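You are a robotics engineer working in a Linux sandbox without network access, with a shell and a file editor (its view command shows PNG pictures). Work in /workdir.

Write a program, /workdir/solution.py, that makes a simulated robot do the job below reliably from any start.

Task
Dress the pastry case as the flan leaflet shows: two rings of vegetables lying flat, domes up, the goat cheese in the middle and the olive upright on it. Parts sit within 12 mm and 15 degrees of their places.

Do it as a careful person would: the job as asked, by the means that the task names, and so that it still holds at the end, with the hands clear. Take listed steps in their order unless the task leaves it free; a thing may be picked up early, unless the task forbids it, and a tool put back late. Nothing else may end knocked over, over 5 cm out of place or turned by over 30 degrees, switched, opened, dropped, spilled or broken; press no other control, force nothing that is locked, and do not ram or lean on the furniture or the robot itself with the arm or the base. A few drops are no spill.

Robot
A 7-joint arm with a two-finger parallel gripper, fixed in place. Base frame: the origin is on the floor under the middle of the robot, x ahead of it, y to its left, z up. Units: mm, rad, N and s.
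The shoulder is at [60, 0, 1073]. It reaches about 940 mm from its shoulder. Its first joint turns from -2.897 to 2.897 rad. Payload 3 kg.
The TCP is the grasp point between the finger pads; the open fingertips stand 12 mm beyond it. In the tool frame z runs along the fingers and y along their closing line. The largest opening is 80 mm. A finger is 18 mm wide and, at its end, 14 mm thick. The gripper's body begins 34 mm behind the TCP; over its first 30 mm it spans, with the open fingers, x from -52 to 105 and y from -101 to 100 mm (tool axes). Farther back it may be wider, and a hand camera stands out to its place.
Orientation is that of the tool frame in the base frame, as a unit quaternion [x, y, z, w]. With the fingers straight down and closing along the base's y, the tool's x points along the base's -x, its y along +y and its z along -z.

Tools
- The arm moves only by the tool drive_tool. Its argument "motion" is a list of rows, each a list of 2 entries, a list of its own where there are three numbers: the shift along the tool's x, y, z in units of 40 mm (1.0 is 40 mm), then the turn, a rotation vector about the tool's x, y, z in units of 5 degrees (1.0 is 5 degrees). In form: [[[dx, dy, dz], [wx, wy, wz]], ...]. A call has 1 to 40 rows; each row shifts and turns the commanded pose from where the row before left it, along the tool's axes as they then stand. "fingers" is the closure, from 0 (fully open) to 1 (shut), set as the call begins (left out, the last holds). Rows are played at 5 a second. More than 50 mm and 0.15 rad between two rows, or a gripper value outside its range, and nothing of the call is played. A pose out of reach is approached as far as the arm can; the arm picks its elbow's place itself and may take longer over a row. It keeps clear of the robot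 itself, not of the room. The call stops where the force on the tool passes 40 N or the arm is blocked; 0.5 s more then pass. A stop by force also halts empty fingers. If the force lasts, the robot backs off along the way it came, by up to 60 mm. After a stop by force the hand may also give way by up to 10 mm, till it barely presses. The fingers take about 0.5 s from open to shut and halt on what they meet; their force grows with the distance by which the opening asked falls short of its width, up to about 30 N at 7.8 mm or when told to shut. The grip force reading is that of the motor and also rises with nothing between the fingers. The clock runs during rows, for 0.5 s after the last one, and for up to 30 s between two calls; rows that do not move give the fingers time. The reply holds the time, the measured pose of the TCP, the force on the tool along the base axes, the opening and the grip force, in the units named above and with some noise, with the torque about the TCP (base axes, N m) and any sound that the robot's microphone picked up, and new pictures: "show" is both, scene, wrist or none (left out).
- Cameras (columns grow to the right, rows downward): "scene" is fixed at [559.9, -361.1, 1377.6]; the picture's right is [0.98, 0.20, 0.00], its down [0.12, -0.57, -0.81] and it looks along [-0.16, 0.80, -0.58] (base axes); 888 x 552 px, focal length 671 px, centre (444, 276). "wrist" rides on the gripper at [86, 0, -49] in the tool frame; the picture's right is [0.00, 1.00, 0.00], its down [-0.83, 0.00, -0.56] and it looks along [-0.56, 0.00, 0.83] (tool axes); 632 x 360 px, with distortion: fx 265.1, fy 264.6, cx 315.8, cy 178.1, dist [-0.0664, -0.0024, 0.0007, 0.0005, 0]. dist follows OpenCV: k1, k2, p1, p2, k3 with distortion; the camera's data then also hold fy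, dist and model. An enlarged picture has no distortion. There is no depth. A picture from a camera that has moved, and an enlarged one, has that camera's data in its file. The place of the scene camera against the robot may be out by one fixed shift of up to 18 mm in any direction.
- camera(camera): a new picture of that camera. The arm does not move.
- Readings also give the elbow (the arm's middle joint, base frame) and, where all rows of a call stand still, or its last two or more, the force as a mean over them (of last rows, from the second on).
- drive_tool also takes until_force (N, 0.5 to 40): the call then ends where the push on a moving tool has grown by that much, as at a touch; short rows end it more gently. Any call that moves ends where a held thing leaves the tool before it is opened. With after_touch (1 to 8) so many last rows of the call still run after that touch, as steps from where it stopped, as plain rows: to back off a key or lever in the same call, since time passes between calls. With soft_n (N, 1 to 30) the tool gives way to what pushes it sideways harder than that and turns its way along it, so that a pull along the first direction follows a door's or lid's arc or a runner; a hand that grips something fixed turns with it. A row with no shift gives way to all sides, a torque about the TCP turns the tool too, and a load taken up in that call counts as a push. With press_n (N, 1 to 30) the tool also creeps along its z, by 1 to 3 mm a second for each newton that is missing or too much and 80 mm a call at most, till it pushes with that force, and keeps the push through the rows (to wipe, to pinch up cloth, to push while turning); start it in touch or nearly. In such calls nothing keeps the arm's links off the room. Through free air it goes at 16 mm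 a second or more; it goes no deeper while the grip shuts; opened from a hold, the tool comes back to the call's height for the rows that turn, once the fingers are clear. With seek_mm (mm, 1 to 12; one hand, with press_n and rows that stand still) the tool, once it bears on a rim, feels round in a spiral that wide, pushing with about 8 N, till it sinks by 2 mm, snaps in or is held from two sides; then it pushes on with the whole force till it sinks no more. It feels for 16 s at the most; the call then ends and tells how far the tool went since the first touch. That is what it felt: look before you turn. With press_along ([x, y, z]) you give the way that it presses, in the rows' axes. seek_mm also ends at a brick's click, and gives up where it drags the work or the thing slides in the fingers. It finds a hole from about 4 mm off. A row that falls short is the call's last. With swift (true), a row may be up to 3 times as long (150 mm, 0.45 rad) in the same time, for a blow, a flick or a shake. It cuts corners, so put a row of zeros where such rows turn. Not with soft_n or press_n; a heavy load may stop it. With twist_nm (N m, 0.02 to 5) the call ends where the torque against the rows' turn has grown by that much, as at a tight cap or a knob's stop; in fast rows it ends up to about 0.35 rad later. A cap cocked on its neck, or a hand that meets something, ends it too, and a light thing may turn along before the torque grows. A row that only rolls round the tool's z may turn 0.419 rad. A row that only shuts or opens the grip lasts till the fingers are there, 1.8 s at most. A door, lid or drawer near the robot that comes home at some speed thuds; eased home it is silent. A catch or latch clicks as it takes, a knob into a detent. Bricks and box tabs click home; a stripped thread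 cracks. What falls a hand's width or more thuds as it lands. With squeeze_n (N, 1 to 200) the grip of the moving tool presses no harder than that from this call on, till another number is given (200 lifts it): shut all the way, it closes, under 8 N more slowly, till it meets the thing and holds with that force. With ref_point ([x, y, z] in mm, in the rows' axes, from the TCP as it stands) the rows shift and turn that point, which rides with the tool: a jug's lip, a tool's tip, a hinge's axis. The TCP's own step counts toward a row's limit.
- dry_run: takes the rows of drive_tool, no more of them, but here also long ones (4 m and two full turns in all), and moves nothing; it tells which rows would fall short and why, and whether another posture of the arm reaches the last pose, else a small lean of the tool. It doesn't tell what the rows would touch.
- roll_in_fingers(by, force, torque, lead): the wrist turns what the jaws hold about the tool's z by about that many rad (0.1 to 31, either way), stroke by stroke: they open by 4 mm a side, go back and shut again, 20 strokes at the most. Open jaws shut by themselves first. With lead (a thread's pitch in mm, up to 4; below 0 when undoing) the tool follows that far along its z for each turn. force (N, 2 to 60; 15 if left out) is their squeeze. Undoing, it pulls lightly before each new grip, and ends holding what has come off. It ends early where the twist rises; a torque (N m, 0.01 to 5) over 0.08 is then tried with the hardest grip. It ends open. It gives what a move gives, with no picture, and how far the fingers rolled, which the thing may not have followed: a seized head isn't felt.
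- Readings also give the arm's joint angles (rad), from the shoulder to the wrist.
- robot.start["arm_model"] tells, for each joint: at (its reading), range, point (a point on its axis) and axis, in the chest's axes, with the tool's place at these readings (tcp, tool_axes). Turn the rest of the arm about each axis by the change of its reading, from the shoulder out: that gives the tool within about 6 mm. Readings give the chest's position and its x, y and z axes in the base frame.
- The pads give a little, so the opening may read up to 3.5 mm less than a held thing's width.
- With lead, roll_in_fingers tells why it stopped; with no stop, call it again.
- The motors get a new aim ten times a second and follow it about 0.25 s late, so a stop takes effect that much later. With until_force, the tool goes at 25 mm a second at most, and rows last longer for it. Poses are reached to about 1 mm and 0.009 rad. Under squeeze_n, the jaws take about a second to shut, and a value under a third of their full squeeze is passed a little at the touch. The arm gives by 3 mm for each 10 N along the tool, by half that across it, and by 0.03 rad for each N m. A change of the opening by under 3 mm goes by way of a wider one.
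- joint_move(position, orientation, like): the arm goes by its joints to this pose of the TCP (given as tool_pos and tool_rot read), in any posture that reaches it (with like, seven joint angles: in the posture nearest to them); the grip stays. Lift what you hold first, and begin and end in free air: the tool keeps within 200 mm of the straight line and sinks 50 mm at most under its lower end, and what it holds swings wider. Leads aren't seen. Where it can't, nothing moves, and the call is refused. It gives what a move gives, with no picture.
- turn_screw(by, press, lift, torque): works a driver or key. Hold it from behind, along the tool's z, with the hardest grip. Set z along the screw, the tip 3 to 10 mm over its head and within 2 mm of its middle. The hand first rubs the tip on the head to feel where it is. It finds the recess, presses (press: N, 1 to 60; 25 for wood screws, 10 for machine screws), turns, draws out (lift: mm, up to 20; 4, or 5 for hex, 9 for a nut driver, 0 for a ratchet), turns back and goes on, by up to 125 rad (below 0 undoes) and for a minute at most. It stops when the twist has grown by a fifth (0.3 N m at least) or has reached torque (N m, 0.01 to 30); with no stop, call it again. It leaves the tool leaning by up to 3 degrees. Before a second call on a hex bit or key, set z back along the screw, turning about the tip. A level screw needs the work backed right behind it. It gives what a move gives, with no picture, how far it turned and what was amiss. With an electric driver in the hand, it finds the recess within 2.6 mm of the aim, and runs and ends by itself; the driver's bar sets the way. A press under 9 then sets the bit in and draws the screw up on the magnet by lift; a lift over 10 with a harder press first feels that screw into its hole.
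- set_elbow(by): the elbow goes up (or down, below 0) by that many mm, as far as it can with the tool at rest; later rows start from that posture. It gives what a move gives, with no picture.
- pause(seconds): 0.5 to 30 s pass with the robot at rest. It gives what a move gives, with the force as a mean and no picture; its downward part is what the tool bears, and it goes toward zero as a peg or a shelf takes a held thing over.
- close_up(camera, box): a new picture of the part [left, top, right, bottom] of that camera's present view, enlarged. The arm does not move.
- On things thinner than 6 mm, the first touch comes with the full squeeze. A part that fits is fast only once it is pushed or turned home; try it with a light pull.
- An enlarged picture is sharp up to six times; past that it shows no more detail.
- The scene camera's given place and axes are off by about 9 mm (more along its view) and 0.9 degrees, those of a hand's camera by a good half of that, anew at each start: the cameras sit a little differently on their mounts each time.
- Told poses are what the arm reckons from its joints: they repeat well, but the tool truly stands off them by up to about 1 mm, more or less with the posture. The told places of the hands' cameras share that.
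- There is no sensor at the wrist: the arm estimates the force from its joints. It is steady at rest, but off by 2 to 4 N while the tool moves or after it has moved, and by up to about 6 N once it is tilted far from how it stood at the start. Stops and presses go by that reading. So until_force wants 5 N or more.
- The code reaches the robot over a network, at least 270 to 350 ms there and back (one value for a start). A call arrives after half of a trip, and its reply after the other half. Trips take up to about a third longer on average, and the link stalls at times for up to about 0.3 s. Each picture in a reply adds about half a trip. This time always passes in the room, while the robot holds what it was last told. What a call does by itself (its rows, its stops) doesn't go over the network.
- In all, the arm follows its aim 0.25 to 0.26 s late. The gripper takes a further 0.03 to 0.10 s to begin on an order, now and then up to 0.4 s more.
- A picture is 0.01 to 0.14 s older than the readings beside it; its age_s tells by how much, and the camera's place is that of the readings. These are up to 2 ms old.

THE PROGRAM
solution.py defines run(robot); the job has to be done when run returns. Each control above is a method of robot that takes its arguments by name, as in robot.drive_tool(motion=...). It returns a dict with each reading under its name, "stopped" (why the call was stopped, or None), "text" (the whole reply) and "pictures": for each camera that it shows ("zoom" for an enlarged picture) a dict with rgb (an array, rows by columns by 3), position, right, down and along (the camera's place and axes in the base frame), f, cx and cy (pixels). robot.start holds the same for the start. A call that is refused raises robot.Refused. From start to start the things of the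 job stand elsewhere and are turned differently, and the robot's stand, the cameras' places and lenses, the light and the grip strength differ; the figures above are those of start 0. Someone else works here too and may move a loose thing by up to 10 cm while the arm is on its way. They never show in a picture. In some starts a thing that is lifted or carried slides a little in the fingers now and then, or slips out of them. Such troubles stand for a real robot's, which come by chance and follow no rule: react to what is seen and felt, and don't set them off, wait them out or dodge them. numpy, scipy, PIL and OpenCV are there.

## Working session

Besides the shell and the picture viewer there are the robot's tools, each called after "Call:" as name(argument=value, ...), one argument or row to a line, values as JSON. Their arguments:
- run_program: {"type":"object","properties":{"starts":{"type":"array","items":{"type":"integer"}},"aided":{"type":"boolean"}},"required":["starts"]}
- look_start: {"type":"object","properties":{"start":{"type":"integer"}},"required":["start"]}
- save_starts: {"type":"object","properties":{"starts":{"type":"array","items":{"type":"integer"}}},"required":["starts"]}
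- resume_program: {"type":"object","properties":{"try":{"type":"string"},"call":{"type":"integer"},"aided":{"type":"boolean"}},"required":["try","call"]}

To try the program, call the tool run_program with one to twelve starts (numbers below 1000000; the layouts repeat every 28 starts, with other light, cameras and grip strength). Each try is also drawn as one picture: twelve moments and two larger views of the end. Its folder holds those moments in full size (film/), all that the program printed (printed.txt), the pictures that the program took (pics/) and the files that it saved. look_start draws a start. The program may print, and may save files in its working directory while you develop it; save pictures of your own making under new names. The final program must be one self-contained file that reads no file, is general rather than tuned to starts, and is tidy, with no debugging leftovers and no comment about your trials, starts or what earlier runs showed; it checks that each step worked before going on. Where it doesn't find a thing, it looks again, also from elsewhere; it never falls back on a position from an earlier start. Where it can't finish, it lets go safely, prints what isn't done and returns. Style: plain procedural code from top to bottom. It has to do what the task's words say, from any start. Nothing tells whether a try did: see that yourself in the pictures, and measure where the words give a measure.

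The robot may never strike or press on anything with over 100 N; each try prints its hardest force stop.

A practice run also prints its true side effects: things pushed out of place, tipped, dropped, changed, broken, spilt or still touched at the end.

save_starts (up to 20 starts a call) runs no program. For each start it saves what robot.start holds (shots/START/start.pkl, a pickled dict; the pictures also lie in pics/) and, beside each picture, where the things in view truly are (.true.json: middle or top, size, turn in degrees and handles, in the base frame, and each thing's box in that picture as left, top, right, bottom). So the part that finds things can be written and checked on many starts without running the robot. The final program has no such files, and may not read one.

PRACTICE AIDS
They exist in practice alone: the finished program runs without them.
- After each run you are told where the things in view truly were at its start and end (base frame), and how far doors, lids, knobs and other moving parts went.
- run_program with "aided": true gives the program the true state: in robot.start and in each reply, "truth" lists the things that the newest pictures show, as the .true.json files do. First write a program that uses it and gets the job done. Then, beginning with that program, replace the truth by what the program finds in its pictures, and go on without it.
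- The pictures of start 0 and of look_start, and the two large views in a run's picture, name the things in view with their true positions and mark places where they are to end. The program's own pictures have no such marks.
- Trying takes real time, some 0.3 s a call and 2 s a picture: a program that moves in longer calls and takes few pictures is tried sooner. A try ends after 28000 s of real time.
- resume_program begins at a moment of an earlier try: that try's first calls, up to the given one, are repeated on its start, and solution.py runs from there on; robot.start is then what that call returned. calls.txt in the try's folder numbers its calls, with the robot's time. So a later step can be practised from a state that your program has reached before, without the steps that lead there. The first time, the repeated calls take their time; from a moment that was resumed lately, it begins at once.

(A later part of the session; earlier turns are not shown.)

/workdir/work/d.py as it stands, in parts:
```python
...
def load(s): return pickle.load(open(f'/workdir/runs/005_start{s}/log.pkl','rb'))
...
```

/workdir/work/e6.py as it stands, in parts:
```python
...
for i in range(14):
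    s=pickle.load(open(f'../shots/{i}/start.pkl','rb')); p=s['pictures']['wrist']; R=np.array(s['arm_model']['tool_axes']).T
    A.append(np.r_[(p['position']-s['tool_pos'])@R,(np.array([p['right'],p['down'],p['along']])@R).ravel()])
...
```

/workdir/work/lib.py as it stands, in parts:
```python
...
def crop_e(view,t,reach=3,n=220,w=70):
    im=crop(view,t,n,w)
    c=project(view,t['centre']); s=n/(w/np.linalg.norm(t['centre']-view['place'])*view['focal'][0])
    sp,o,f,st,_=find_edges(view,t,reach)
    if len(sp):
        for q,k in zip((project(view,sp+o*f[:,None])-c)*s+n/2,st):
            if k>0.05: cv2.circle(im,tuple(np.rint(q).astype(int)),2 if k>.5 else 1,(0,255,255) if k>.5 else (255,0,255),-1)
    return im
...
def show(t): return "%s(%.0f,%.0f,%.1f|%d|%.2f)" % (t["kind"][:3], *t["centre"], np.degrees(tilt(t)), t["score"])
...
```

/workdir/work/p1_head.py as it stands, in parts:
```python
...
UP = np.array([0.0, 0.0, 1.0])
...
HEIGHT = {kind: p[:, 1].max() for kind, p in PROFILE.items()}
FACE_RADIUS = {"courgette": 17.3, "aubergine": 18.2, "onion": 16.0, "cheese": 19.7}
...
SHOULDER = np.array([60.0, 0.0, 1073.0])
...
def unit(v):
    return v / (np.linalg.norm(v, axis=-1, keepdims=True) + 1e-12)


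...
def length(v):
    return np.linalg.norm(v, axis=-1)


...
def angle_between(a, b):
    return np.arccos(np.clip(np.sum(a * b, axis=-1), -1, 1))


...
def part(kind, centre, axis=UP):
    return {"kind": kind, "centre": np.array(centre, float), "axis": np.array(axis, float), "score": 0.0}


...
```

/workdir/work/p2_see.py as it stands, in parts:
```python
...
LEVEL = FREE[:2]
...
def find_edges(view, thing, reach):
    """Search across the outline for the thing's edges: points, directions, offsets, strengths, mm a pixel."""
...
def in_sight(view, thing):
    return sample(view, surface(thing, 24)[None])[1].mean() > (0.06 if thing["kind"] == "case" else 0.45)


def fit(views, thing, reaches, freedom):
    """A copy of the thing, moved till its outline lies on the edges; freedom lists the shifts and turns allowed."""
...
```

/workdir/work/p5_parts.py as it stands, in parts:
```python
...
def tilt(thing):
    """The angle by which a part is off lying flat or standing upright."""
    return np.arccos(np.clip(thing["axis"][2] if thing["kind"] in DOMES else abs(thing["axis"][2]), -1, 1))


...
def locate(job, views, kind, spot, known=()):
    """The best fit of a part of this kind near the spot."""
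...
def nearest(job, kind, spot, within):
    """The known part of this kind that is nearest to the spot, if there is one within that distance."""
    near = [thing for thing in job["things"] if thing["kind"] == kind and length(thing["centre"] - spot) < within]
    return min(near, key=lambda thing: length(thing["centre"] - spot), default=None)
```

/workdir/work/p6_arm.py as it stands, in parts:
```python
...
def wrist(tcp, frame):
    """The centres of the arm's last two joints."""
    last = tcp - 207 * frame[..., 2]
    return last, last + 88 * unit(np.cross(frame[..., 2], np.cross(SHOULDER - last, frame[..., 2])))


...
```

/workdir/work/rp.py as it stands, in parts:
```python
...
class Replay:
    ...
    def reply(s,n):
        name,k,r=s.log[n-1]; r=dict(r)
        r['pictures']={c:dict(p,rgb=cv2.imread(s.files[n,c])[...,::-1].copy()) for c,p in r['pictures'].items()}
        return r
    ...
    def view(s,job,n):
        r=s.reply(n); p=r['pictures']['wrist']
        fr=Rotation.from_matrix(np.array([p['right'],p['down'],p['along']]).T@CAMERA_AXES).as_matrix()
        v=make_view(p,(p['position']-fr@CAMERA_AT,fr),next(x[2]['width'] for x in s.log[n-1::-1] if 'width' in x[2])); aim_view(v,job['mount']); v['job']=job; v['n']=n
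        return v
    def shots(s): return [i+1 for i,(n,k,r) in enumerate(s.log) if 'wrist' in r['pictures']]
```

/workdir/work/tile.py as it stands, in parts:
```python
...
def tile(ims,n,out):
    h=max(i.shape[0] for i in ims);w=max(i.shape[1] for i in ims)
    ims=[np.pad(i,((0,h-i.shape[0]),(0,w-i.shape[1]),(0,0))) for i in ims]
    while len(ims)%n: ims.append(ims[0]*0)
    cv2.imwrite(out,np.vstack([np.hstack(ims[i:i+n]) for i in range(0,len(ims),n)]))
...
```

Call:
run_program(
  starts=[6,8,1],
)

```text
start 6: the program ran to its end; ended at 1201 s after 600 calls; force stops 0; side effects: none; picture: runs/011_start6/film.png
truly, at the start (base frame, mm): pastry case middle [509.0, 453.0, 775.0], turned -45.0 degrees; tomato half middle [232.0, 483.0, 769.0], turned -129.0 degrees; courgette round middle [224.0, 574.0, 770.0], turned 93.0 degrees; aubergine round middle [617.0, 280.0, 770.0], turned -114.0 degrees; tomato half middle [355.0, 552.0, 772.0], turned 163.0 degrees; courgette round middle [511.0, 732.0, 758.0], turned 118.0 degrees; aubergine round middle [433.0, 277.0, 766.0], turned -160.0 degrees; tomato half middle [410.0, 618.0, 772.0], turned -165.0 degrees; courgette round middle [335.0, 685.0, 770.0], turned -22.0 degrees; aubergine round middle [738.0, 496.0, 758.0], turned 2.0 degrees; tomato half middle [449.0, 676.0, 772.0], turned -38.0 degrees; courgette round middle [384.0, 727.0, 770.0], turned 136.0 degrees; aubergine round middle [669.0, 551.0, 765.0], turned 125.0 degrees; onion round middle [816.0, 398.0, 765.0], turned 134.0 degrees; mushroom cap middle [174.0, 630.0, 771.0], turned -117.0 degrees; onion round middle [734.0, 81.0, 770.0], turned -48.0 degrees
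truly, at the end (base frame, mm): pastry case middle [509.0, 453.0, 775.0], turned -45.0 degrees; tomato half middle [440.0, 384.0, 781.0], turned -128.0 degrees; courgette round middle [416.0, 476.0, 779.0], turned -9.0 degrees; aubergine round middle [530.0, 364.0, 779.0], turned 135.0 degrees; tomato half middle [576.0, 385.0, 781.0], turned 118.0 degrees; courgette round middle [600.0, 427.0, 779.0], turned 81.0 degrees; aubergine round middle [423.0, 428.0, 779.0], turned -148.0 degrees; tomato half middle [577.0, 521.0, 781.0], turned -130.0 degrees; courgette round middle [485.0, 363.0, 779.0], turned 55.0 degrees; aubergine round middle [483.0, 540.0, 779.0], turned 130.0 degrees; tomato half middle [441.0, 521.0, 781.0], turned 29.0 degrees; courgette round middle [532.0, 545.0, 779.0], turned 3.0 degrees; aubergine round middle [596.0, 477.0, 779.0], turned 63.0 degrees; onion round middle [547.0, 489.0, 779.0], turned 132.0 degrees; mushroom cap middle [471.0, 415.0, 780.0], turned -166.0 degrees; onion round middle [522.0, 406.0, 779.0], turned 62.0 degrees
The flan is dressed.

start 8: the program ran to its end; ended at 1098 s after 533 calls; force stops 0; side effects: none; picture: runs/011_start8/film.png
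truly, at the start (base frame, mm): pastry case middle [291.0, 532.0, 775.0], turned -45.0 degrees; tomato half middle [16.0, 553.0, 768.0], turned 147.0 degrees; courgette round middle [5.0, 651.0, 770.0], turned 93.0 degrees; aubergine round middle [469.0, 160.0, 770.0], turned 27.0 degrees; tomato half middle [63.0, 511.0, 769.0], turned 135.0 degrees; courgette round middle [109.0, 646.0, 770.0], turned -116.0 degrees; aubergine round middle [577.0, 508.0, 764.0], turned -165.0 degrees; tomato half middle [235.0, 770.0, 772.0], turned -33.0 degrees; courgette round middle [116.0, 764.0, 770.0], turned -22.0 degrees; aubergine round middle [401.0, 221.0, 770.0], turned 40.0 degrees; tomato half middle [440.0, 645.0, 760.0], turned 27.0 degrees; courgette round middle [164.0, 805.0, 770.0], turned 136.0 degrees; aubergine round middle [669.0, 417.0, 758.0], turned -42.0 degrees; onion round middle [545.0, 365.0, 770.0], turned -99.0 degrees; mushroom cap middle [-130.0, 698.0, 765.0], turned -115.0 degrees; onion round middle [381.0, 368.0, 770.0], turned 133.0 degrees
truly, at the end (base frame, mm): pastry case middle [291.0, 532.0, 775.0], turned -45.0 degrees; tomato half middle [225.0, 465.0, 781.0], turned 147.0 degrees; courgette round middle [201.0, 556.0, 779.0], turned 171.0 degrees; aubergine round middle [205.0, 505.0, 779.0], turned 17.0 degrees; tomato half middle [224.0, 599.0, 781.0], turned 179.0 degrees; courgette round middle [385.0, 510.0, 779.0], turned 7.0 degrees; aubergine round middle [380.0, 552.0, 779.0], turned -153.0 degrees; tomato half middle [359.0, 600.0, 781.0], turned -55.0 degrees; courgette round middle [269.0, 440.0, 779.0], turned -94.0 degrees; aubergine round middle [266.0, 618.0, 779.0], turned 32.0 degrees; tomato half middle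 [361.0, 464.0, 781.0], turned 94.0 degrees; courgette round middle [314.0, 625.0, 779.0], turned -11.0 degrees; aubergine round middle [312.0, 444.0, 779.0], turned 51.0 degrees; onion round middle [307.0, 486.0, 779.0], turned -63.0 degrees; mushroom cap middle [259.0, 493.0, 780.0], turned -121.0 degrees; onion round middle [328.0, 569.0, 779.0], turned 166.0 degrees
The flan is dressed.

start 1: the program ran to its end; ended at 1875 s after 964 calls; force stops 0; side effects: none; picture: runs/011_start1/film.png
truly, at the start (base frame, mm): pastry case middle [403.0, 488.0, 775.0], turned -45.0 degrees; tomato half middle [152.0, 487.0, 768.0], turned 114.0 degrees; courgette round middle [117.0, 609.0, 770.0], turned 93.0 degrees; aubergine round middle [531.0, 223.0, 770.0], turned -162.0 degrees; tomato half middle [183.0, 556.0, 772.0], turned 116.0 degrees; courgette round middle [179.0, 668.0, 770.0], turned -82.0 degrees; aubergine round middle [322.0, 320.0, 766.0], turned -156.0 degrees; tomato half middle [282.0, 654.0, 772.0], turned 155.0 degrees; courgette round middle [494.0, 660.0, 758.0], turned -21.0 degrees; aubergine round middle [588.0, 109.0, 770.0], turned 32.0 degrees; tomato half middle [550.0, 601.0, 766.0], turned 3.0 degrees; courgette round middle [441.0, 705.0, 765.0], turned -22.0 degrees; aubergine round middle [625.0, 380.0, 770.0], turned -63.0 degrees; onion round middle [721.0, 303.0, 770.0], turned 57.0 degrees; mushroom cap middle [51.0, 589.0, 766.0], turned -49.0 degrees; onion round middle [665.0, 497.0, 758.0], turned -23.0 degrees
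truly, at the end (base frame, mm): pastry case middle [403.0, 488.0, 775.0], turned -45.0 degrees; tomato half middle [334.0, 421.0, 781.0], turned 114.0 degrees; courgette round middle [380.0, 395.0, 779.0], turned 21.0 degrees; aubergine round middle [317.0, 463.0, 779.0], turned -86.0 degrees; tomato half middle [332.0, 557.0, 781.0], turned 168.0 degrees; courgette round middle [310.0, 512.0, 779.0], turned -9.0 degrees; aubergine round middle [378.0, 576.0, 779.0], turned -144.0 degrees; tomato half middle [470.0, 556.0, 781.0], turned 103.0 degrees; courgette round middle [495.0, 464.0, 779.0], turned -63.0 degrees; aubergine round middle [427.0, 401.0, 779.0], turned 32.0 degrees; tomato half middle [470.0, 422.0, 781.0], turned 81.0 degrees; courgette round middle [428.0, 582.0, 779.0], turned -156.0 degrees; aubergine round middle [491.0, 513.0, 779.0], turned 4.0 degrees; onion round middle [354.0, 508.0, 796.0], turned 29.0 degrees; mushroom cap middle [365.0, 452.0, 780.0], turned -60.0 degrees; onion round middle [440.0, 525.0, 779.0], turned -56.0 degrees
Not done: no part sits properly at the place of: onion, onion
```

```bash
ls /workdir/runs | tail -4
```

```text
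010_start6
011_start1
011_start6
011_start8
```

```bash
cd /workdir/work && cat > summ.py <<'EOF'
import sys,re
for r in sys.argv[1:]:
    L=open(f'/workdir/runs/{r}/out.txt').read().strip().split('\n'); print('##',r,L[-1]); o=[]
    for l in L:
        n=l[1:l.index(']')]
        if '=== place' in l: w=l.split(); o.append(f'| {n}:{w[4][:3]}{w[3]}'+(f'.{w[6]}' if w[6]!='0' else ''))
        for k in ('searched','LOST','stock','final'):
            if f'] {k}' in l: o.append(k.upper()[:5])
        m=re.search(r'\] case .* \[(.*)\]$',l)
        if m and max(abs(float(x)) for x in m.group(1).split())>3: o.append('CASE'+m.group(1))
        m=re.search(r'held (\S+) -> (\S+) .* turn (\S+)',l)
        if m and float(m.group(2))>max(.35,1.5*float(m.group(1))): o.append('slid(%s)'%m.group(3))
        if '] drive' in l and 'None' not in l: o.append('STOP')
    print(' '.join(o))
EOF
python summ.py 011_start6 011_start8 011_start1; ls -la --time-style=full-iso ../runs/011_start*/out.txt ../runs/011_start*/pics/000_wrist.png | awk '{print $7,$9}'
```

```text
## 011_start6 [600] cpu 165.930611819
STOCK STOCK | 39:tom0 | 57:tom1 | 75:tom2 | 93:tom3 | 111:cou4 | 129:cou5 | 147:cou6 | 165:cou7 | 183:aub8 slid(-19) slid(18) | 205:cou4.1 STOCK | 226:aub9 | 244:aub10 | 262:aub11 | 280:oni12 slid(-3) | 298:aub8.1 STOCK | 319:oni13 | 337:oni14 slid(3) | 355:oni14.1 STOCK | 376:mus15 | 394:mus16 slid(1) | 412:oni14.2 STOCK | 433:mus17 | 451:che18 | 469:oni14.3 STOCK | 490:oli19 LOST SEARC | 512:oli19.1 LOST SEARC | 534:oli19.2 | 552:oli19.3 STOCK | 573:oli19.4 FINAL
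## 011_start8 [533] cpu 157.276628529
STOCK STOCK | 39:tom0 slid(6) | 57:tom1 | 79:tom2 | 97:tom3 slid(14) | 117:cou4 | 135:cou5 slid(0) | 153:cou6 | 171:cou7 | 189:aub8 | 207:aub9 | 225:aub10 | 243:aub11 slid(1) | 261:oni12 slid(-2) | 279:oni12.1 | 299:oni12.2 | 317:oni12.3 STOCK | 338:oni13 slid(-2) | 356:oni14 slid(-1) | 374:mus15 | 392:oni12.4 STOCK | 413:mus16 | 431:mus17 | 449:che18 | 467:oli19 | 485:oli19.1 | 505:oni13.1 STOCK FINAL
## 011_start1 [964] cpu 273.714349819
STOCK STOCK | 39:tom0 | 57:tom1 | 75:tom2 | 93:tom3 slid(3) | 111:cou4 | 129:cou5 | 147:cou6 slid(1) | 167:cou7 | 185:aub8 | 203:cou4.1 STOCK | 224:aub9 | 242:aub10 | 260:cou4.2 STOCK | 281:aub11 | 299:oni12 | 317:oni13 slid(-1) | 335:oni13.1 slid(0) STOP | 353:oni13.2 STOCK | 374:oni13.3 STOCK | 395:oni13.4 STOCK | 416:oni13.5 STOCK | 437:oni13.6 STOCK | 458:oni13.7 STOCK | 479:oni13.8 STOCK | 500:oni13.9 STOCK | 521:oni13.10 STOCK | 542:oni13.11 STOCK | 563:oni14 STOCK | 584:oni14.1 STOCK | 605:oni14.2 STOCK | 626:oni14.3 STOCK | 647:oni14.4 STOCK | 668:oni14.5 STOCK | 689:oni14.6 STOCK | 710:oni14.7 STOCK | 731:oni14.8 STOCK | 752:oni14.9 STOCK | 773:oni14.10 STOCK | 794:oni14.11 STOCK | 815:mus15 | 833:mus16 | 851:mus17 | 869:che18 LOST SEARC | 890:che18.1 | 908:cou4.3 STOCK | 929:oli19 FINAL | 955:tom2.1 FINAL
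14:23:37.785101594 ../runs/011_start1/out.txt
00:00:00.000000000 ../runs/011_start1/pics/000_wrist.png
14:11:17.841307734 ../runs/011_start6/out.txt
00:00:00.000000000 ../runs/011_start6/pics/000_wrist.png
14:09:26.142124345 ../runs/011_start8/out.txt
00:00:00.000000000 ../runs/011_start8/pics/000_wrist.png
```

```bash
cd /workdir/runs && sed -n '/^\[299\]/,/^\[374\] ===/p' 011_start1/out.txt | cut -c1-175 | sed 's/ strain 0.0//'; grep -m1 "^\[374\] stock" 011_start1/out.txt | grep -o "oni([^)]*)" | tr '\n' ' '
```

```text
[299] case cas(403,489,788.9|0|0.81) [ 0.1 -0.2  0. ]
[299] in case 20
[299] === place 12 onion try 0 clock 601.3
[299] grip oni(665,498,759.3|0|0.85) cost -3.3 over 7.6 gap 6.0 open 6.0 yaw 60 lean 8
[300] drive 11 [0.1 2.3 0. ] None
[301] grip oni(665,498,761.2|6|0.81) cost -4.0 over 5.8 gap 6.0 open 6.0 yaw 64 lean 8
[303] grip oni(665,498,759.4|0|0.57) cost -4.7 over 7.8 gap 6.0 open 6.0 yaw 67 lean 8
[307] shut 33.7 3.2 [-1.0, 1.8, -0.6]
[309] held 0.43 -> 0.60 [ 0.6 -0.  11.8] [ 2.8 -0.  -2. ] turn 3
[309] release cost -12.2 gap 5.0 room 3.0 miss 0.0 lift 0.0 flat -8 slant 0 yaw 35 lean 8
[311] held 0.41 -> 0.50 [ 0.6 -0.  11.8] [ 2.4  0.  -1.6] turn 3
[312] down [ 0.5 -0.  -0.1] [-0.9, 1.5, 0.7] 33.7
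[317] case cas(403,489,788.9|0|0.78) [-0.2 -0.2  0. ]
[317] in case 20
[317] === place 13 onion try 0 clock 637.7
[317] grip oni(589,259,771.4|0|0.92) cost -4.8 over 8.5 gap 6.0 open 6.0 yaw 38 lean 0
[319] grip oni(589,259,773.0|5|0.78) cost -5.6 over 6.3 gap 6.0 open 6.0 yaw 49 lean 6
[321] grip oni(589,259,773.0|5|0.77) cost -6.1 over 8.6 gap 6.0 open 6.0 yaw 66 lean 6
[325] shut 33.5 2.7 [-2.1, 1.2, 3.2]
[327] held 0.30 -> 0.80 [-0. -0. 12.] [ 2.5 -0.  -0.2] turn -1
[327] release cost -12.1 gap 5.0 room 3.0 miss 0.0 lift 0.0 flat 1 slant 0 yaw 15 lean 1
[329] held 0.72 -> 0.74 [ 2.5 -0.  11.8] [ 0.6 -0.  -0.4] turn 0
[330] down [0.5 0.1 0.3] [-1.2, 1.8, 1.8] 33.5
[335] case cas(402,489,788.9|0|0.72) [-0.4 -0.1  0. ]
[335] in case 19
[335] === place 13 onion try 1 clock 673.8
[335] grip oni(720,304,771.3|0|0.88) cost -4.8 over 8.4 gap 6.0 open 6.0 yaw 15 lean 0
[337] grip oni(720,304,773.2|6|0.80) cost -5.6 over 6.1 gap 6.0 open 6.0 yaw 32 lean 6
[339] grip oni(720,304,773.2|6|0.77) cost -6.0 over 7.2 gap 6.0 open 6.0 yaw 47 lean 6
[343] shut 33.1 3.7 [-1.4, 1.2, 0.3]
[345] held 0.34 -> 0.74 [-0.1 -0.  11.9] [ 2.7 -0.  -0.4] turn 0
[345] release cost -12.2 gap 5.0 room 3.0 miss 0.0 lift 0.0 flat -0 slant 0 yaw 20 lean 0
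[346] drive 11 [ 0.4 -2.   0.2] None
[347] held 0.49 -> 0.49 [ 2.6 -0.  11.5] [ 0.4 -0.  -0.5] turn -1
[348] drive 7 [ 0.  -0.8 14.7] stopped in row 5: the force on the tool changed by as much as was asked; the commanded pose now lies on the row's line, as far along as the tool
[348] down [ 0.  -0.8 14.7] [-1.4, 0.2, 0.5] 33.1
[353] case cas(403,489,788.9|0|0.72) [-0.1 -0.   0. ]
[353] in case 18
[353] === place 13 onion try 2 clock 711.1
[356] case cas(403,489,788.9|0|0.76) [-0.1 -0.2  0. ]
[356] in case 18
[357] drive 20 [-0.7 -0.1 -1.9] None
[374] stock aub(491,514,780.4|0|0.84) aub(316,464,780.4|0|0.81) aub(378,577,780.4|0|0.81) aub(427,402,780.4|0|0.76) che(731,198,767.8|30|0.89) cou(428,583,780.4|0|0.91) cou(49
[374] === place 13 onion try 3 clock 744.8
oni(440,526,780.4|0|0.76) 
```

```bash
cd /workdir/runs && sed -n '/^\[261\]/,/^\[317\] ===/p' 011_start8/out.txt | cut -c1-175 | sed 's/ strain 0.0//'
```

```text
[261] case cas(292,532,787.9|0|0.58) [ 0.5 -0.1  0. ]
[261] in case 20
[261] === place 12 onion try 0 clock 536.6
[261] grip oni(381,368,770.2|0|0.92) cost -4.8 over 8.3 gap 6.0 open 6.0 yaw 142 lean 0
[263] grip oni(381,368,772.1|6|0.80) cost -5.8 over 7.6 gap 6.0 open 6.0 yaw 127 lean 6
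[265] grip oni(381,368,772.1|6|0.77) cost -6.2 over 9.1 gap 6.0 open 6.0 yaw 111 lean 6
[269] shut 33.6 2.5 [0.6, -1.0, 0.6]
[271] held 0.42 -> 0.82 [-0.3 -0.  12.3] [ 3.  -0.  -0.2] turn -2
[271] release cost -12.0 gap 5.0 room 3.0 miss 0.0 lift 0.0 flat 3 slant 0 yaw 190 lean 3
[273] held 0.76 -> 0.66 [ 2.6 -0.  12.1] [ 1.3  0.  -0.8] turn -1
[274] down [-0.5 -0.   0.6] [0.1, -0.9, 2.1] 33.6
[279] case cas(292,532,787.9|0|0.54) [0.2 0.1 0. ]
[279] in case oni(325,568,782.5|11|0.52) aub(380,553,779.4|0|0.44) 20
[279] === place 12 onion try 1 clock 574.6
[279] grip oni(325,568,782.5|11|0.52) cost -0.5 over 7.6 gap 2.8 open 6.0 yaw 217 lean 11
[281] grip oni(326,569,780.9|5|0.70) cost -2.3 over 6.5 gap 3.3 open 6.0 yaw 224 lean 5
[283] grip oni(326,569,780.7|4|0.60) cost -3.5 over 7.6 gap 3.8 open 6.0 yaw 220 lean 4
[287] shut 33.2 4.0 [-1.0, -0.8, 0.1]
[289] held 0.52 -> 0.74 [-0.   0.  12.4] [ 2.3 -0.  -0.6] turn -1
[289] release cost -12.3 gap 5.0 room 3.0 miss 0.0 lift 0.0 flat -0 slant 0 yaw 200 lean 0
[291] held 0.44 -> 0.66 [-0.   0.  12.4] [ 2.9  0.  -1. ] turn -1
[291] release cost -12.3 gap 5.0 room 3.0 miss 0.0 lift 0.0 flat 1 slant 0 yaw 200 lean 1
[293] held 0.74 -> 0.69 [ 2.9  0.  11.4] [ 0.9 -0.  -0.6] turn 0
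[294] down [-1.   0.3  0.3] [1.8, -0.6, 3.1] 33.2
[299] case cas(292,532,787.9|0|0.50) [0.2 0.  0. ]
[299] in case oni(324,568,782.6|11|0.49) aub(380,553,779.4|0|0.47) 20
[299] === place 12 onion try 2 clock 615.5
[299] grip oni(324,568,782.6|11|0.49) cost -2.8 over 8.5 gap 4.6 open 6.0 yaw 221 lean 12
[301] grip oni(325,568,779.4|0|0.54) cost -2.3 over 8.5 gap 5.7 open 1.8 yaw 218 lean 0
[303] grip oni(325,568,779.4|0|0.47) cost -2.5 over 8.5 gap 2.9 open 6.0 yaw 225 lean 0
[307] shut 33.2 3.7 [-0.5, -0.3, 0.4]
[309] held 0.59 -> 0.77 [-0.3 -0.  12.2] [ 2.4 -0.  -2. ] turn 3
[309] release cost -12.2 gap 5.0 room 3.0 miss 0.0 lift 0.0 flat -0 slant 0 yaw 200 lean 0
[311] held 0.48 -> 0.69 [-0.3 -0.  12.2] [ 2.4  0.  -1.8] turn 3
[312] down [-0.3  0.1 -0.3] [1.8, -1.1, 0.7] 33.2
[317] case cas(292,532,787.9|0|0.53) [0.3 0.3 0. ]
[317] in case aub(381,553,779.4|0|0.47) oni(328,569,782.5|11|0.42) 20
[317] === place 12 onion try 3 clock 654.5
```

```bash
cd /workdir/work && cat >> rp.py <<'EOF'
    def job(s,n):
        if not hasattr(s,'jobs'): s.jobs=pickle.load(open(s.dir+'/jobs.pkl','rb'))
        j=s.jobs[max(k for k in s.jobs if k<=n)]
        return dict(j,things=[dict(t) for t in j['things']],reading=next(x[2] for x in s.log[n-1::-1] if 'width' in x[2]))
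    def raw(s,n,scale=1): return cv2.resize(s.reply(n)['pictures']['wrist']['rgb'][...,::-1],None,fx=scale,fy=scale,interpolation=cv2.INTER_CUBIC)
EOF
cat > e27.py <<'EOF'
from rp import *
ims=[]
for run,items in (('011_start8',[(263,(381,368,770.4)),(265,(381,368,770.4)),(279,(328,569,779.4)),(281,(328,569,779.4)),(283,(328,569,779.4)),(317,(328,569,779.4))]),
                  ('011_start1',[(319,(589,259,771.4)),(321,(589,259,771.4)),(317,(440,526,780.4)),(335,(440,526,780.4)),(335,(354,502,780.4)),(353,(354,508,797))])):
    R=Replay(run)
    for n,p in items:
        j=R.job(n); v=R.view(j,n); ims.append(crop_e(v,fit([v],part('onion',p),[2],LEVEL*.01),3,250,60))
tile(ims,6,'t.png')
tile([R.raw(335),R.raw(347)],2,'t2.png')
EOF
python e27.py
```

```text
Traceback (most recent call last):
  File "/workdir/work/e27.py", line 7, in <module>
    j=R.job(n); v=R.view(j,n); ims.append(crop_e(v,fit([v],part('onion',p),[2],LEVEL*.01),3,250,60))
  File "/workdir/work/rp.py", line 31, in job
    j=s.jobs[max(k for k in s.jobs if k<=n)]
                            ^^^^^^
TypeError: 'function' object is not iterable
```

View /workdir/work/t.png

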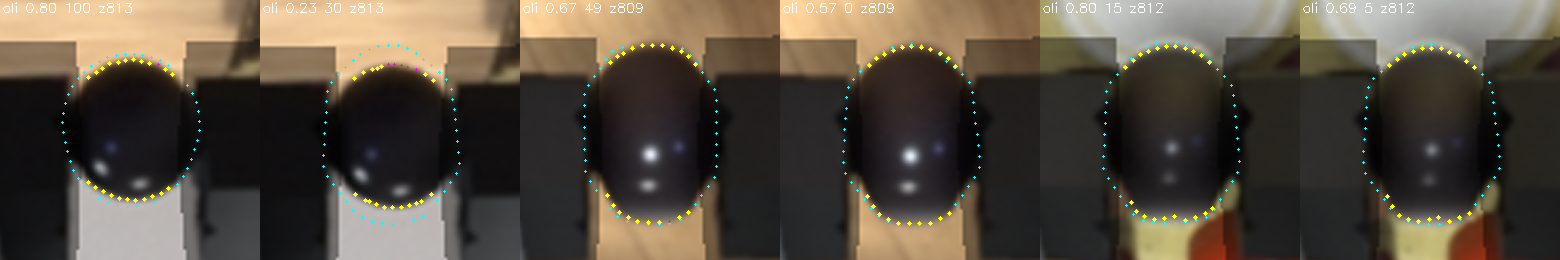

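View /workdir/work/t2.png

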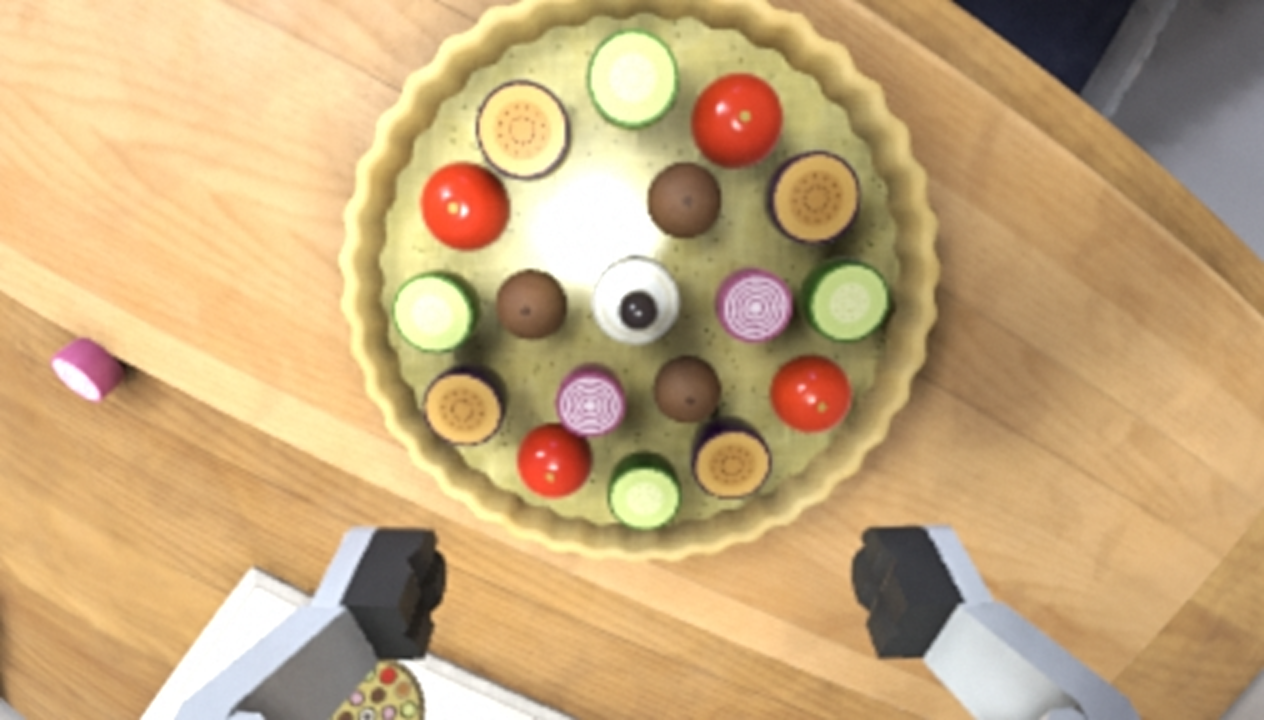

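```bash
cd /workdir/work && sed -i "s/if not hasattr(s,'jobs')/if 'jobs' not in s.__dict__/" rp.py && rm -f t.png t2.png && python e27.py; ls t.png t2.png
```

```text
t.png
t2.png
```

View /workdir/work/t.png

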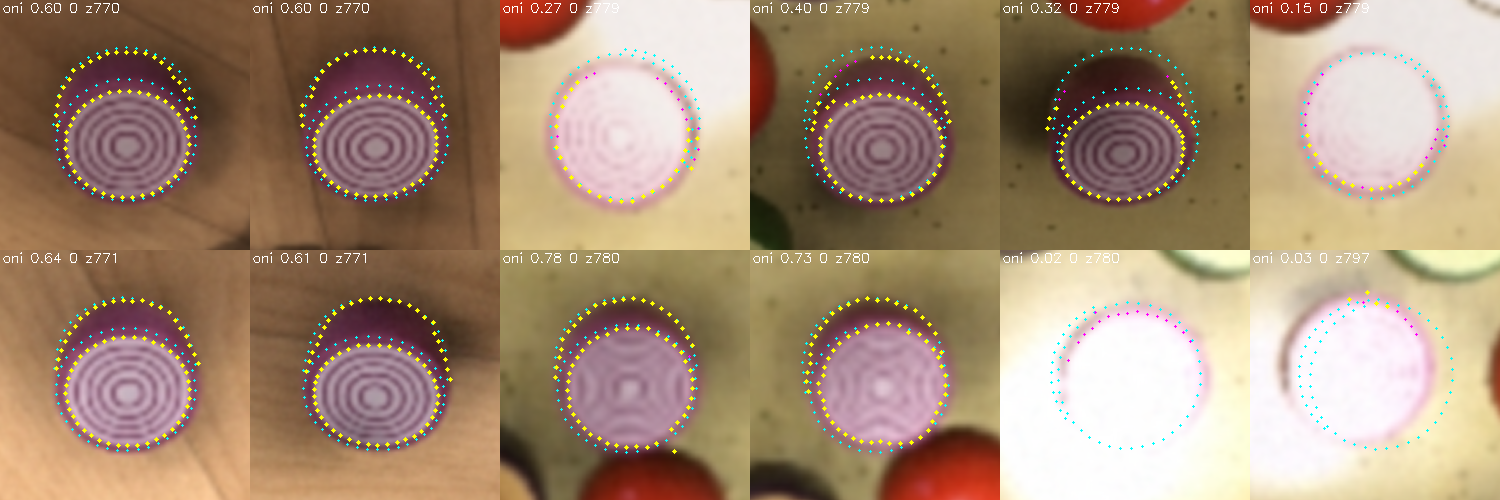

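View /workdir/work/t2.png

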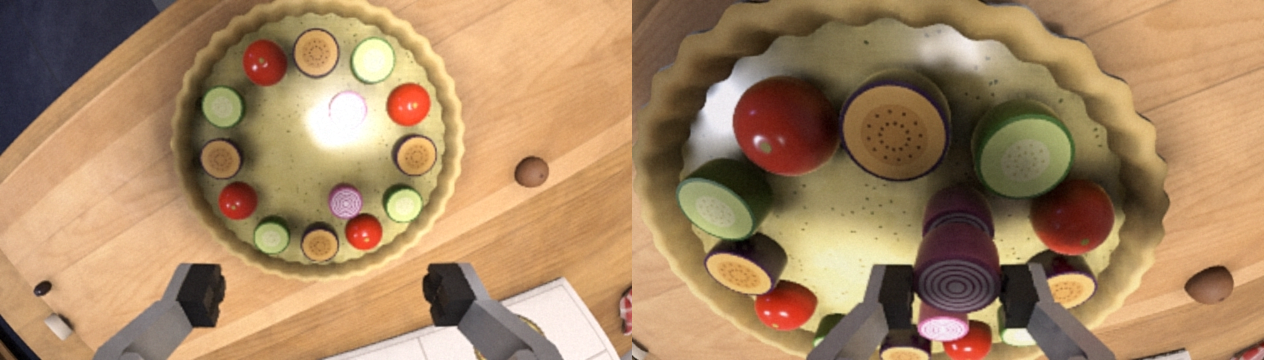

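```bash
cd /workdir/runs && sed -n '/^\[490\] ===/,$p' 011_start6/out.txt | cut -c1-150 | sed 's/ strain 0.0//' | awk '!(/release/ && p~/release/){print} {p=$0}' | grep -v "\] case"; sed -n '/^\[467\] ===/,/^\[505\] ===/p' 011_start8/out.txt | cut -c1-150 | awk '!(/release/ && p~/release/){print} {p=$0}'| grep -v "\] case"; sed -n '/^\[869\] ===/,/^\[890\] ===/p' 011_start1/out.txt | cut -c1-150| grep -v "\] case"
```

```text
[490] === place 19 olive try 0 clock 963.5
[490] grip oli(482,220,758.3|89|0.90) cost 5.2 over 3.3 gap 6.0 open 6.0 yaw 35 lean 30
[491] drive 14 [ 1.9 -0.1  1.8] None
[494] grip oli(482,221,758.2|89|0.81) cost 4.1 over 3.2 gap 6.0 open 6.0 yaw 34 lean 31
[496] grip oli(482,221,758.2|89|0.79) cost 3.6 over 3.2 gap 6.0 open 6.0 yaw 35 lean 31
[499] drive 8 [-6.6 -4.9 24. ] None
[502] LOST OR MISSED [472.4 213.5 831.5] 79.8
[506] in case 20
[512] searched [472.4 213.5 749.6] oli(483,220,758.2|88|0.94) tom(440,384,781.1|0|0.87) aub(530,364,779.1|0|0.83) cou(485,363,779.1|0|0.83) 20
[512] === place 19 olive try 1 clock 1015.7
[512] grip oli(483,220,758.2|88|0.94) cost 9.3 over 3.1 gap 6.0 open 6.0 yaw 34 lean 31
[516] grip oli(482,221,758.4|89|0.85) cost 8.1 over 3.4 gap 6.0 open 6.0 yaw 34 lean 30
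[518] grip oli(482,221,758.2|89|0.81) cost 7.6 over 3.2 gap 6.0 open 6.0 yaw 34 lean 31
[521] drive 8 [-5.6 -4.7 27.8] None
[524] LOST OR MISSED [472.6 213.5 835.3] 79.5
[528] in case 20
[534] searched [472.6 213.5 749.6] oli(483,220,758.2|89|0.94) tom(440,384,781.1|0|0.90) aub(530,364,779.1|0|0.84) cou(485,363,779.1|0|0.82) 20
[534] === place 19 olive try 2 clock 1059.0
[534] grip oli(483,220,758.2|89|0.94) cost 10.1 over 2.8 gap 6.0 open 6.0 yaw 213 lean 34 strain 0.8
[538] grip oli(482,221,758.5|85|0.77) cost 7.1 over 2.8 gap 6.0 open 6.0 yaw 214 lean 38 strain 0.8
[540] grip oli(482,221,758.4|87|0.75) cost 7.4 over 2.7 gap 6.0 open 6.0 yaw 212 lean 37 strain 0.8
[544] shut 16.3 3.0 [-1.3, -0.1, -0.1]
[546] held 0.72 -> 0.75 [ 0.1 -0.   8.8] [ 0.4 -0.  -0.5] turn 0
[546] release cost 2.5 gap -1.5 room 3.0 miss 0.0 lift 0.0 flat -50 slant 9 yaw 180 lean 41
[548] held 0.44 -> 0.53 [ 0.1 -0.   8.8] [ 0.4 -0.  -0.5] turn 0
[549] down [ 0.  -0.3 -0.2] [0.9, 1.5, 1.1] 16.3
[552] === place 19 olive try 3 clock 1098.9
[555] in case 19
[573] stock aub(422,429,779.1|0|0.79) aub(483,540,779.1|0|0.75) aub(595,477,779.1|0|0.75) aub(530,364,779.1|0|0.65) che(510,451,778.6|0|0.57) cou(532,
[573] === place 19 olive try 4 clock 1131.2
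[573] grip oli(598,197,771.6|0|0.91) cost -4.8 over 5.5 gap 6.0 open 6.0 yaw 15 lean 0
[577] grip oli(599,197,771.6|0|0.94) cost -5.8 over 5.5 gap 6.0 open 6.0 yaw 30 lean 0
[579] grip oli(599,197,771.6|0|0.88) cost -6.3 over 5.5 gap 6.0 open 6.0 yaw 30 lean 0
[583] shut 16.3 5.2 [0.2, 1.0, 0.6]
[585] held 0.33 -> 0.41 [ 0.1 -0.   7.4] [ 0.6 -0.  -0.9] turn 0
[585] release cost -12.3 gap 5.0 room 3.0 miss 0.0 lift 0.0 flat 0 slant 0 yaw 30 lean 0
[587] held 0.63 -> 0.71 [ 0.1 -0.   7.4] [ 0.2  0.  -0.8] turn 0
[588] down [-0.  -0.3 -0.1] [-0.2, 1.4, -0.4] 16.3
[593] in case 20
[599] in case oni(522,406,779.1|0|0.51) 20
[599] final tom(577,385,781.1|0|0.87) 0.8 tom(577,522,781.1|0|0.83) 1.4 tom(442,521,781.1|0|0.85) 0.5 tom(440,385,781.1|0|0.82) 1.2 cou(601,428,779.1|
[600] cpu 165.930611819
[467] === place 19 olive try 0 clock 958.0
[467] grip oli(569,189,759.7|0|0.84) cost 3.6 over 2.3 gap 6.0 open 6.0 yaw -45 lean 32 strain 0.0
[471] grip oli(569,189,759.7|0|0.80) cost 1.8 over 2.3 gap 6.0 open 6.0 yaw -45 lean 32 strain 0.0
[473] grip oli(569,189,759.7|0|0.83) cost 1.3 over 2.3 gap 6.0 open 6.0 yaw -45 lean 32 strain 0.0
[477] shut 16.4 4.0 [2.6, 0.3, -0.6]
[479] held 0.47 -> 0.50 [-0.8  0.  10.4] [ 0.4  0.  -0.4] turn -0
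[479] release cost -12.2 gap 5.0 room 3.0 miss 0.0 lift 0.0 flat 32 slant 0 yaw -5 lean 32 strain 0.0
[481] held 0.49 -> 0.53 [-0.8  0.  10.4] [ 0.3 -0.  -0.4] turn 0
[482] down [-0.3  0.3 -0.5] [0.1, 0.0, 2.1] 16.4
[485] === place 19 olive try 1 clock 998.6
[485] grip oli(526,226,771.9|0|0.00) cost -4.8 over 5.5 gap 6.0 open 6.0 yaw -45 lean 0 strain 0.0
[489] grip oli(526,228,771.9|0|0.92) cost -5.8 over 5.5 gap 6.0 open 6.0 yaw -30 lean 0 strain 0.0
[491] grip oli(526,228,771.9|0|0.82) cost -6.3 over 5.5 gap 6.0 open 6.0 yaw -30 lean 0 strain 0.0
[495] shut 16.4 3.7 [-0.1, 0.4, 2.4]
[497] held 0.40 -> 0.39 [-0.  -0.   7.5] [ 0.4 -0.  -0.1] turn 0
[497] release cost -12.2 gap 5.0 room 3.0 miss 0.0 lift 0.0 flat 0 slant 0 yaw -5 lean 0 strain 0.0
[498] drive 11 [ 0.5  1.  -1.8] None
[499] held 0.59 -> 0.60 [-0.  -0.   7.5] [0.8 0.  0.2] turn 0
[500] down [ 0.8 -0.1  0. ] [0.4, 0.8, 1.3] 16.4
[505] in case che(292,531,781.5|8|0.82) 19
[505] === place 13 onion try 1 clock 1039.7
[869] === place 18 cheese try 0 clock 1655.0
[869] grip che(731,198,767.8|30|0.90) cost -4.4 over 8.1 gap 6.0 open 6.0 yaw -46 lean 30 strain 0.0
[871] grip che(731,198,767.7|31|0.90) cost -5.8 over 8.1 gap 6.0 open 6.0 yaw -46 lean 31 strain 0.0
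[873] grip che(731,198,768.4|31|0.45) cost -6.3 over 8.7 gap 6.0 open 6.0 yaw -46 lean 31 strain 0.0
[877] shut 0.0 21.1 [-1.3, 1.1, 0.4]
[880] LOST OR MISSED [734.9 193.  820.8] 79.6
[883] drive 11 [-1.3 -1.2  1.4] None
[884] in case oni(354,510,780.4|0|0.58) 19
[885] drive 11 [0.9 1.4 1.6] None
[887] drive 12 [ 0.4 -1.5 -1.2] None
[890] searched [734.9 193.  750.9] oli(661,187,772.8|0|0.95) che(712,146,758.9|0|0.83) 19
[890] === place 18 cheese try 1 clock 1705.2
```

```bash
cd /workdir/work && cat > e28.py <<'EOF'
from rp import *
R=Replay('011_start6')
print([ (np.round(j['range'],2).tolist()) for j in R.start['arm_model']['joints']] if 'joints' in R.start['arm_model'] else R.start['arm_model'].keys())
for n in (495,498,499,521): print(n,R.log[n-1][2]['text'][:700].replace('\n',' | '))
R=Replay('010_start6'); print(R.log[674][2]['joint_angles'] if 'joint_angles' in R.log[674][2] else R.log[674][2].keys())
R=Replay('011_start1'); j=R.job(873); v=R.view(j,873); t=nearest(j,'cheese',np.array([731,198,768]),20)
f=locate(j,[v],'cheese',t['centre'],[t]); print(show(f)); tile([crop_e(v,f,2,360,90),R.raw(873)],2,'t.png')
EOF
rm -f t.png; python e28.py
```

```text
dict_keys(['at', 'range', 'point', 'axis', 'slides', 'tcp', 'tool_axes'])
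495 clock: 983.9 | tool_pos: [477.9, 218.1, 820.4] | tool_rot: [-0.286, 0.921, 0.079, 0.252] | force: [0.1, 1.1, 0.4] | ft_torque: [-0.31, -0.1, -0.01] | width: 79.5 | grip_force: 0.1 | joint angles: [0.086, 0.41, 0.379, 2.721, 0.089, -0.492, -0.295] | elbow: [252.9, 47.1, 1332.0] | joints allow a turn about the tool's z of: [2.967, -4.189] | chest position: [0.0, -0.0, 1072.9] | chest axes: [[1.0, 0.0, 0.0], [0.0, 1.0, 0.0], [0.0, 0.0, 1.0]]
498 clock: 993.1 | tool_pos: [472.1, 213.5, 794.0] | tool_rot: [-0.289, 0.921, 0.079, 0.251] | force: [-0.3, 1.2, -0.7] | ft_torque: [-0.17, -0.17, 0.05] | width: 33.6 | grip_force: 2.1 | joint angles: [0.099, 0.506, 0.351, 2.707, 0.079, -0.569, -0.323] | elbow: [277.0, 50.2, 1311.8] | joints allow a turn about the tool's z of: [2.443, -3.665] | chest position: [0.0, -0.0, 1072.9] | chest axes: [[1.0, 0.0, 0.0], [0.0, 1.0, 0.0], [0.0, 0.0, 1.0]]
499 clock: 994.4 | tool_pos: [471.9, 213.4, 789.9] | tool_rot: [-0.289, 0.921, 0.079, 0.251] | force: [-0.7, 0.9, 0.1] | ft_torque: [-0.13, -0.27, 0.04] | width: 29.1 | grip_force: 0.1 | joint angles: [0.185, 0.51, 0.25, 2.702, 0.0, -0.576, -0.236] | elbow: [275.9, 60.8, 1310.0] | out of reach, approached as far as the arm can: row 2 (row 2: joint 6 at its end (1 is at the shoulder); short by 5.0 mm and 0.0 rad) | joints allow a turn about the tool's z of: [2.443, -3.665] | chest position: [0.0, -0.0, 1072.9] | chest axes: [[1.0, 0.0, 0.0], [0.0, 1.0, 0.0], [0.0, 0.0, 1.0]]
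521 clock: 1037.9 | tool_pos: [472.9, 213.7, 793.7] | tool_rot: [-0.283, 0.923, 0.078, 0.25] | force: [-1.0, 0.7, 1.4] | ft_torque: [-0.14, -0.19, -0.02] | width: 29.0 | grip_force: 0.0 | joint angles: [0.244, 0.487, 0.188, 2.705, -0.035, -0.562, -0.173] | elbow: [268.9, 68.0, 1313.9] | out of reach, approached as far as the arm can: row 1 (row 1: joint 6 at its end (1 is at the shoulder); short by 5.0 mm and 0.0 rad) | joints allow a turn about the tool's z of: [2.443, -3.665] | chest position: [0.0, -0.0, 1072.9] | chest axes: [[1.0, 0.0, 0.0], [0.0, 1.0, 0.0], [0.0, 0.0, 1.0]]
dict_keys(['stopped', 'text', 'clock', 'tool_pos', 'tool_rot', 'force', 'ft_torque', 'width', 'grip_force', 'joint angles', 'elbow', "joints allow a turn about the tool's z of", 'chest position', 'chest axes', 'pictures'])
che(731,198,758.9|0|0.00)
```

View /workdir/work/t.png

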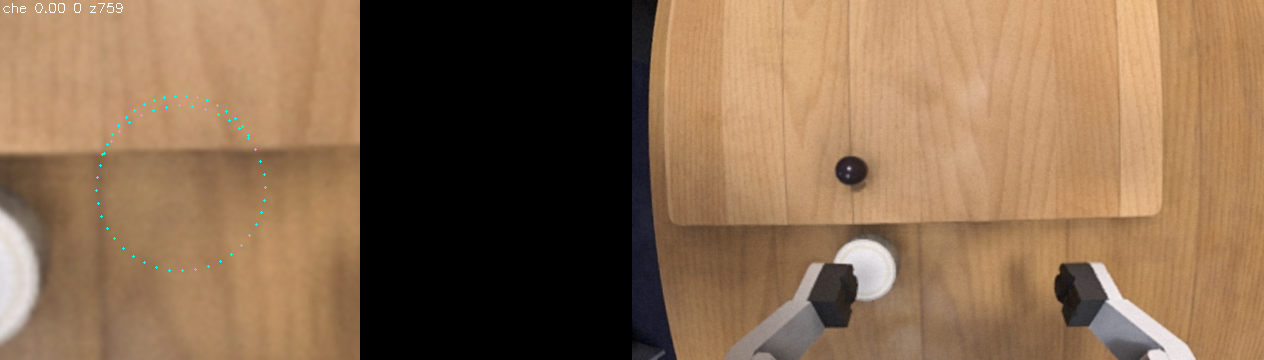

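```bash
cd /workdir/work && cat > e29.py <<'EOF'
from rp import *
R=Replay('011_start6'); m=R.start['arm_model']
print(np.round(m['range'],2).tolist()); print(np.round(m['point']).tolist())
A=[]
for run in ('010_start6','011_start6','011_start8','011_start1'):
    for name,k,r in Replay(run).log:
        if 'joint angles' in r: A.append(r['tool_pos']+r['tool_rot']+r['joint angles']+r['elbow'])
A=np.array(A); tcp=A[:,:3]; fr=Rotation.from_quat(A[:,3:7]).as_matrix(); q=A[:,7:14]; el=A[:,14:]
print('q min',q.min(0),'max',q.max(0))
last,w=wrist(tcp,fr)
print('upper',np.percentile(length(el-SHOULDER),[1,50,99]),'fore',np.percentile(length(el-w),[1,50,99]))
d=length(w-SHOULDER); u=unit(w-SHOULDER); up=unit(UP-u*u[:,2:]); L1,L2=326.6,392.8
a=(d*d+L1*L1-L2*L2)/(2*d); e=SHOULDER+u*a[:,None]+up*np.sqrt(np.maximum(L1*L1-a*a,0))[:,None]
print('elbow err',np.percentile(length(e-el),[50,90,99]))
bend=angle_between(unit(w-e),fr[:,:,2])
sg=np.sign(np.sum(np.cross(unit(w-e),fr[:,:,2])*np.cross(UP,u),1))
bend2=angle_between(unit(w-el),fr[:,:,2])
for lo in np.arange(-.6,1.4,.2):
    k=(q[:,5]>=lo)&(q[:,5]<lo+.2)
    if k.sum(): print('%.1f'%lo,k.sum(),np.percentile((bend*sg)[k]-q[k,5],[0,50,100]),np.percentile(bend2[k],[0,50,100]),'q5',np.percentile(abs(q[k,4]),[50,100]))
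EOF
python e29.py
```

```text
[[-2.86, 2.86], [-1.73, 1.73], [-2.86, 2.86], [0.1, 3.04], [-2.86, 2.86], [-0.58, 3.12], [-3.65, 2.08]]
[[60.0, 0.0, 0.0], [60.0, 0.0, 0.0], [-5.0, -128.0, 282.0], [27.0, -61.0, 319.0], [184.0, 260.0, 156.0], [184.0, 260.0, 156.0], [223.0, 338.0, 49.0]]
q min [-2.55 -1.34 -1.92  0.87 -2.67 -0.58 -3.2 ] max [2.63 1.4  2.54 2.79 2.39 1.79 2.07]
upper [325.93 326.59 327.25] fore [391.96 393.78 408.04]
elbow err [ 78.04 190.11 268.96]
-0.6 28 [0.01 0.2  0.21] [0.21 0.27 0.36] q5 [0.08 1.11]
-0.4 10 [-0.03  0.18  0.2 ] [0.02 0.13 0.16] q5 [0.07 0.93]
-0.2 8 [-0.21  0.28  0.4 ] [0.06 0.11 0.17] q5 [0.9  1.28]
0.0 32 [-0.44  0.19  0.32] [0.21 0.29 0.4 ] q5 [1.11 2.67]
0.2 57 [-0.8   0.17  0.21] [0.36 0.5  0.61] q5 [0.45 2.38]
0.4 226 [-1.19  0.2   0.48] [0.5  0.73 0.81] q5 [0.3  2.58]
0.6 368 [-0.01  0.16  0.24] [0.76 0.88 1.01] q5 [0.47 0.94]
0.8 362 [-0.37  0.18  0.27] [0.94 1.08 1.21] q5 [0.4  1.33]
1.0 355 [-0.33  0.07  0.26] [1.1  1.29 1.41] q5 [0.64 1.27]
1.2 234 [-0.28  0.11  0.22] [1.32 1.46 1.6 ] q5 [0.6  1.17]
```

```bash
cd /workdir/work && cat > e30.py <<'EOF'
from rp import *
import warnings; warnings.simplefilter('ignore')
out={}
for run,last in (('011_start6',560),('011_start8',533),('011_start1',335)):
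    R=Replay(run)
    for n in R.shots():
        if n<40 or n>last: continue
        j=R.job(n); v=R.view(j,n)
        if j['reading']['width']<70: continue
        for t in j['things']:
            if tilt(t)>.01 or length(t['centre']-v['place'])>330 or not in_sight(v,t): continue
            f=fit([v],t,[3,2],LEVEL)
            if f['score']<0.45: continue
            sp,o,fo,st,px=find_edges(v,f,2.5)
            top=sp[:,2]>f['centre'][2]+HEIGHT[f['kind']]/2-0.45
            if f['kind'] not in FACE_RADIUS: top[:]=False
            m=lambda k:(np.sum((st*fo)[k])/st[k].sum() if st[k].sum()>3 else np.nan)
            out.setdefault(t['kind'],[]).append((px,m(top),m(~top),f['score']))
for k,a in out.items():
    a=np.array(a); print(k,end=': ')
    for lo,hi in ((0,.6),(.6,.8),(.8,1.0),(1.0,1.3)):
        b=a[(a[:,0]>lo)&(a[:,0]<=hi)]
        if len(b)>2: print(hi,len(b),np.nanmean(b[:,1:],0),end=' | ')
    print()
EOF
python e30.py
```

```text
mushroom: 0.6 12 [ nan 0.14 0.83] | 0.8 28 [ nan 0.11 0.93] | 1.0 67 [  nan -0.03  0.91] | 1.3 72 [ nan 0.06 0.95] | 
tomato: 0.6 10 [ nan 0.11 0.86] | 0.8 27 [ nan 0.15 0.88] | 1.0 183 [ nan 0.02 0.94] | 1.3 187 [ nan 0.05 0.93] | 
courgette: 0.6 18 [ 0.02 -0.1   0.9 ] | 0.8 49 [ 0.04 -0.02  0.91] | 1.0 165 [ 0.07 -0.17  0.87] | 1.3 172 [ 0.09 -0.23  0.88] | 
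aubergine: 0.6 15 [ 0.19 -0.05  0.84] | 0.8 23 [ 0.16 -0.08  0.87] | 1.0 113 [ 0.07 -0.41  0.8 ] | 1.3 131 [ 0.08 -0.48  0.79] | 
cheese: 0.8 6 [ 0.14 -0.08  0.86] | 1.0 11 [ 0.19 -0.92  0.74] | 1.3 18 [ 0.42 -0.8   0.78] | 
onion: 0.6 8 [-0.95 -0.06  0.61] | 0.8 16 [-0.71 -0.01  0.67] | 1.0 73 [-0.52 -0.1   0.75] | 1.3 49 [-0.06  0.14  0.8 ] | 
olive: 0.6 4 [ nan 0.27 0.83] | 0.8 10 [ nan 0.23 0.79] | 1.0 8 [ nan 0.16 0.85] | 1.3 7 [  nan -0.14  0.93] | 
```

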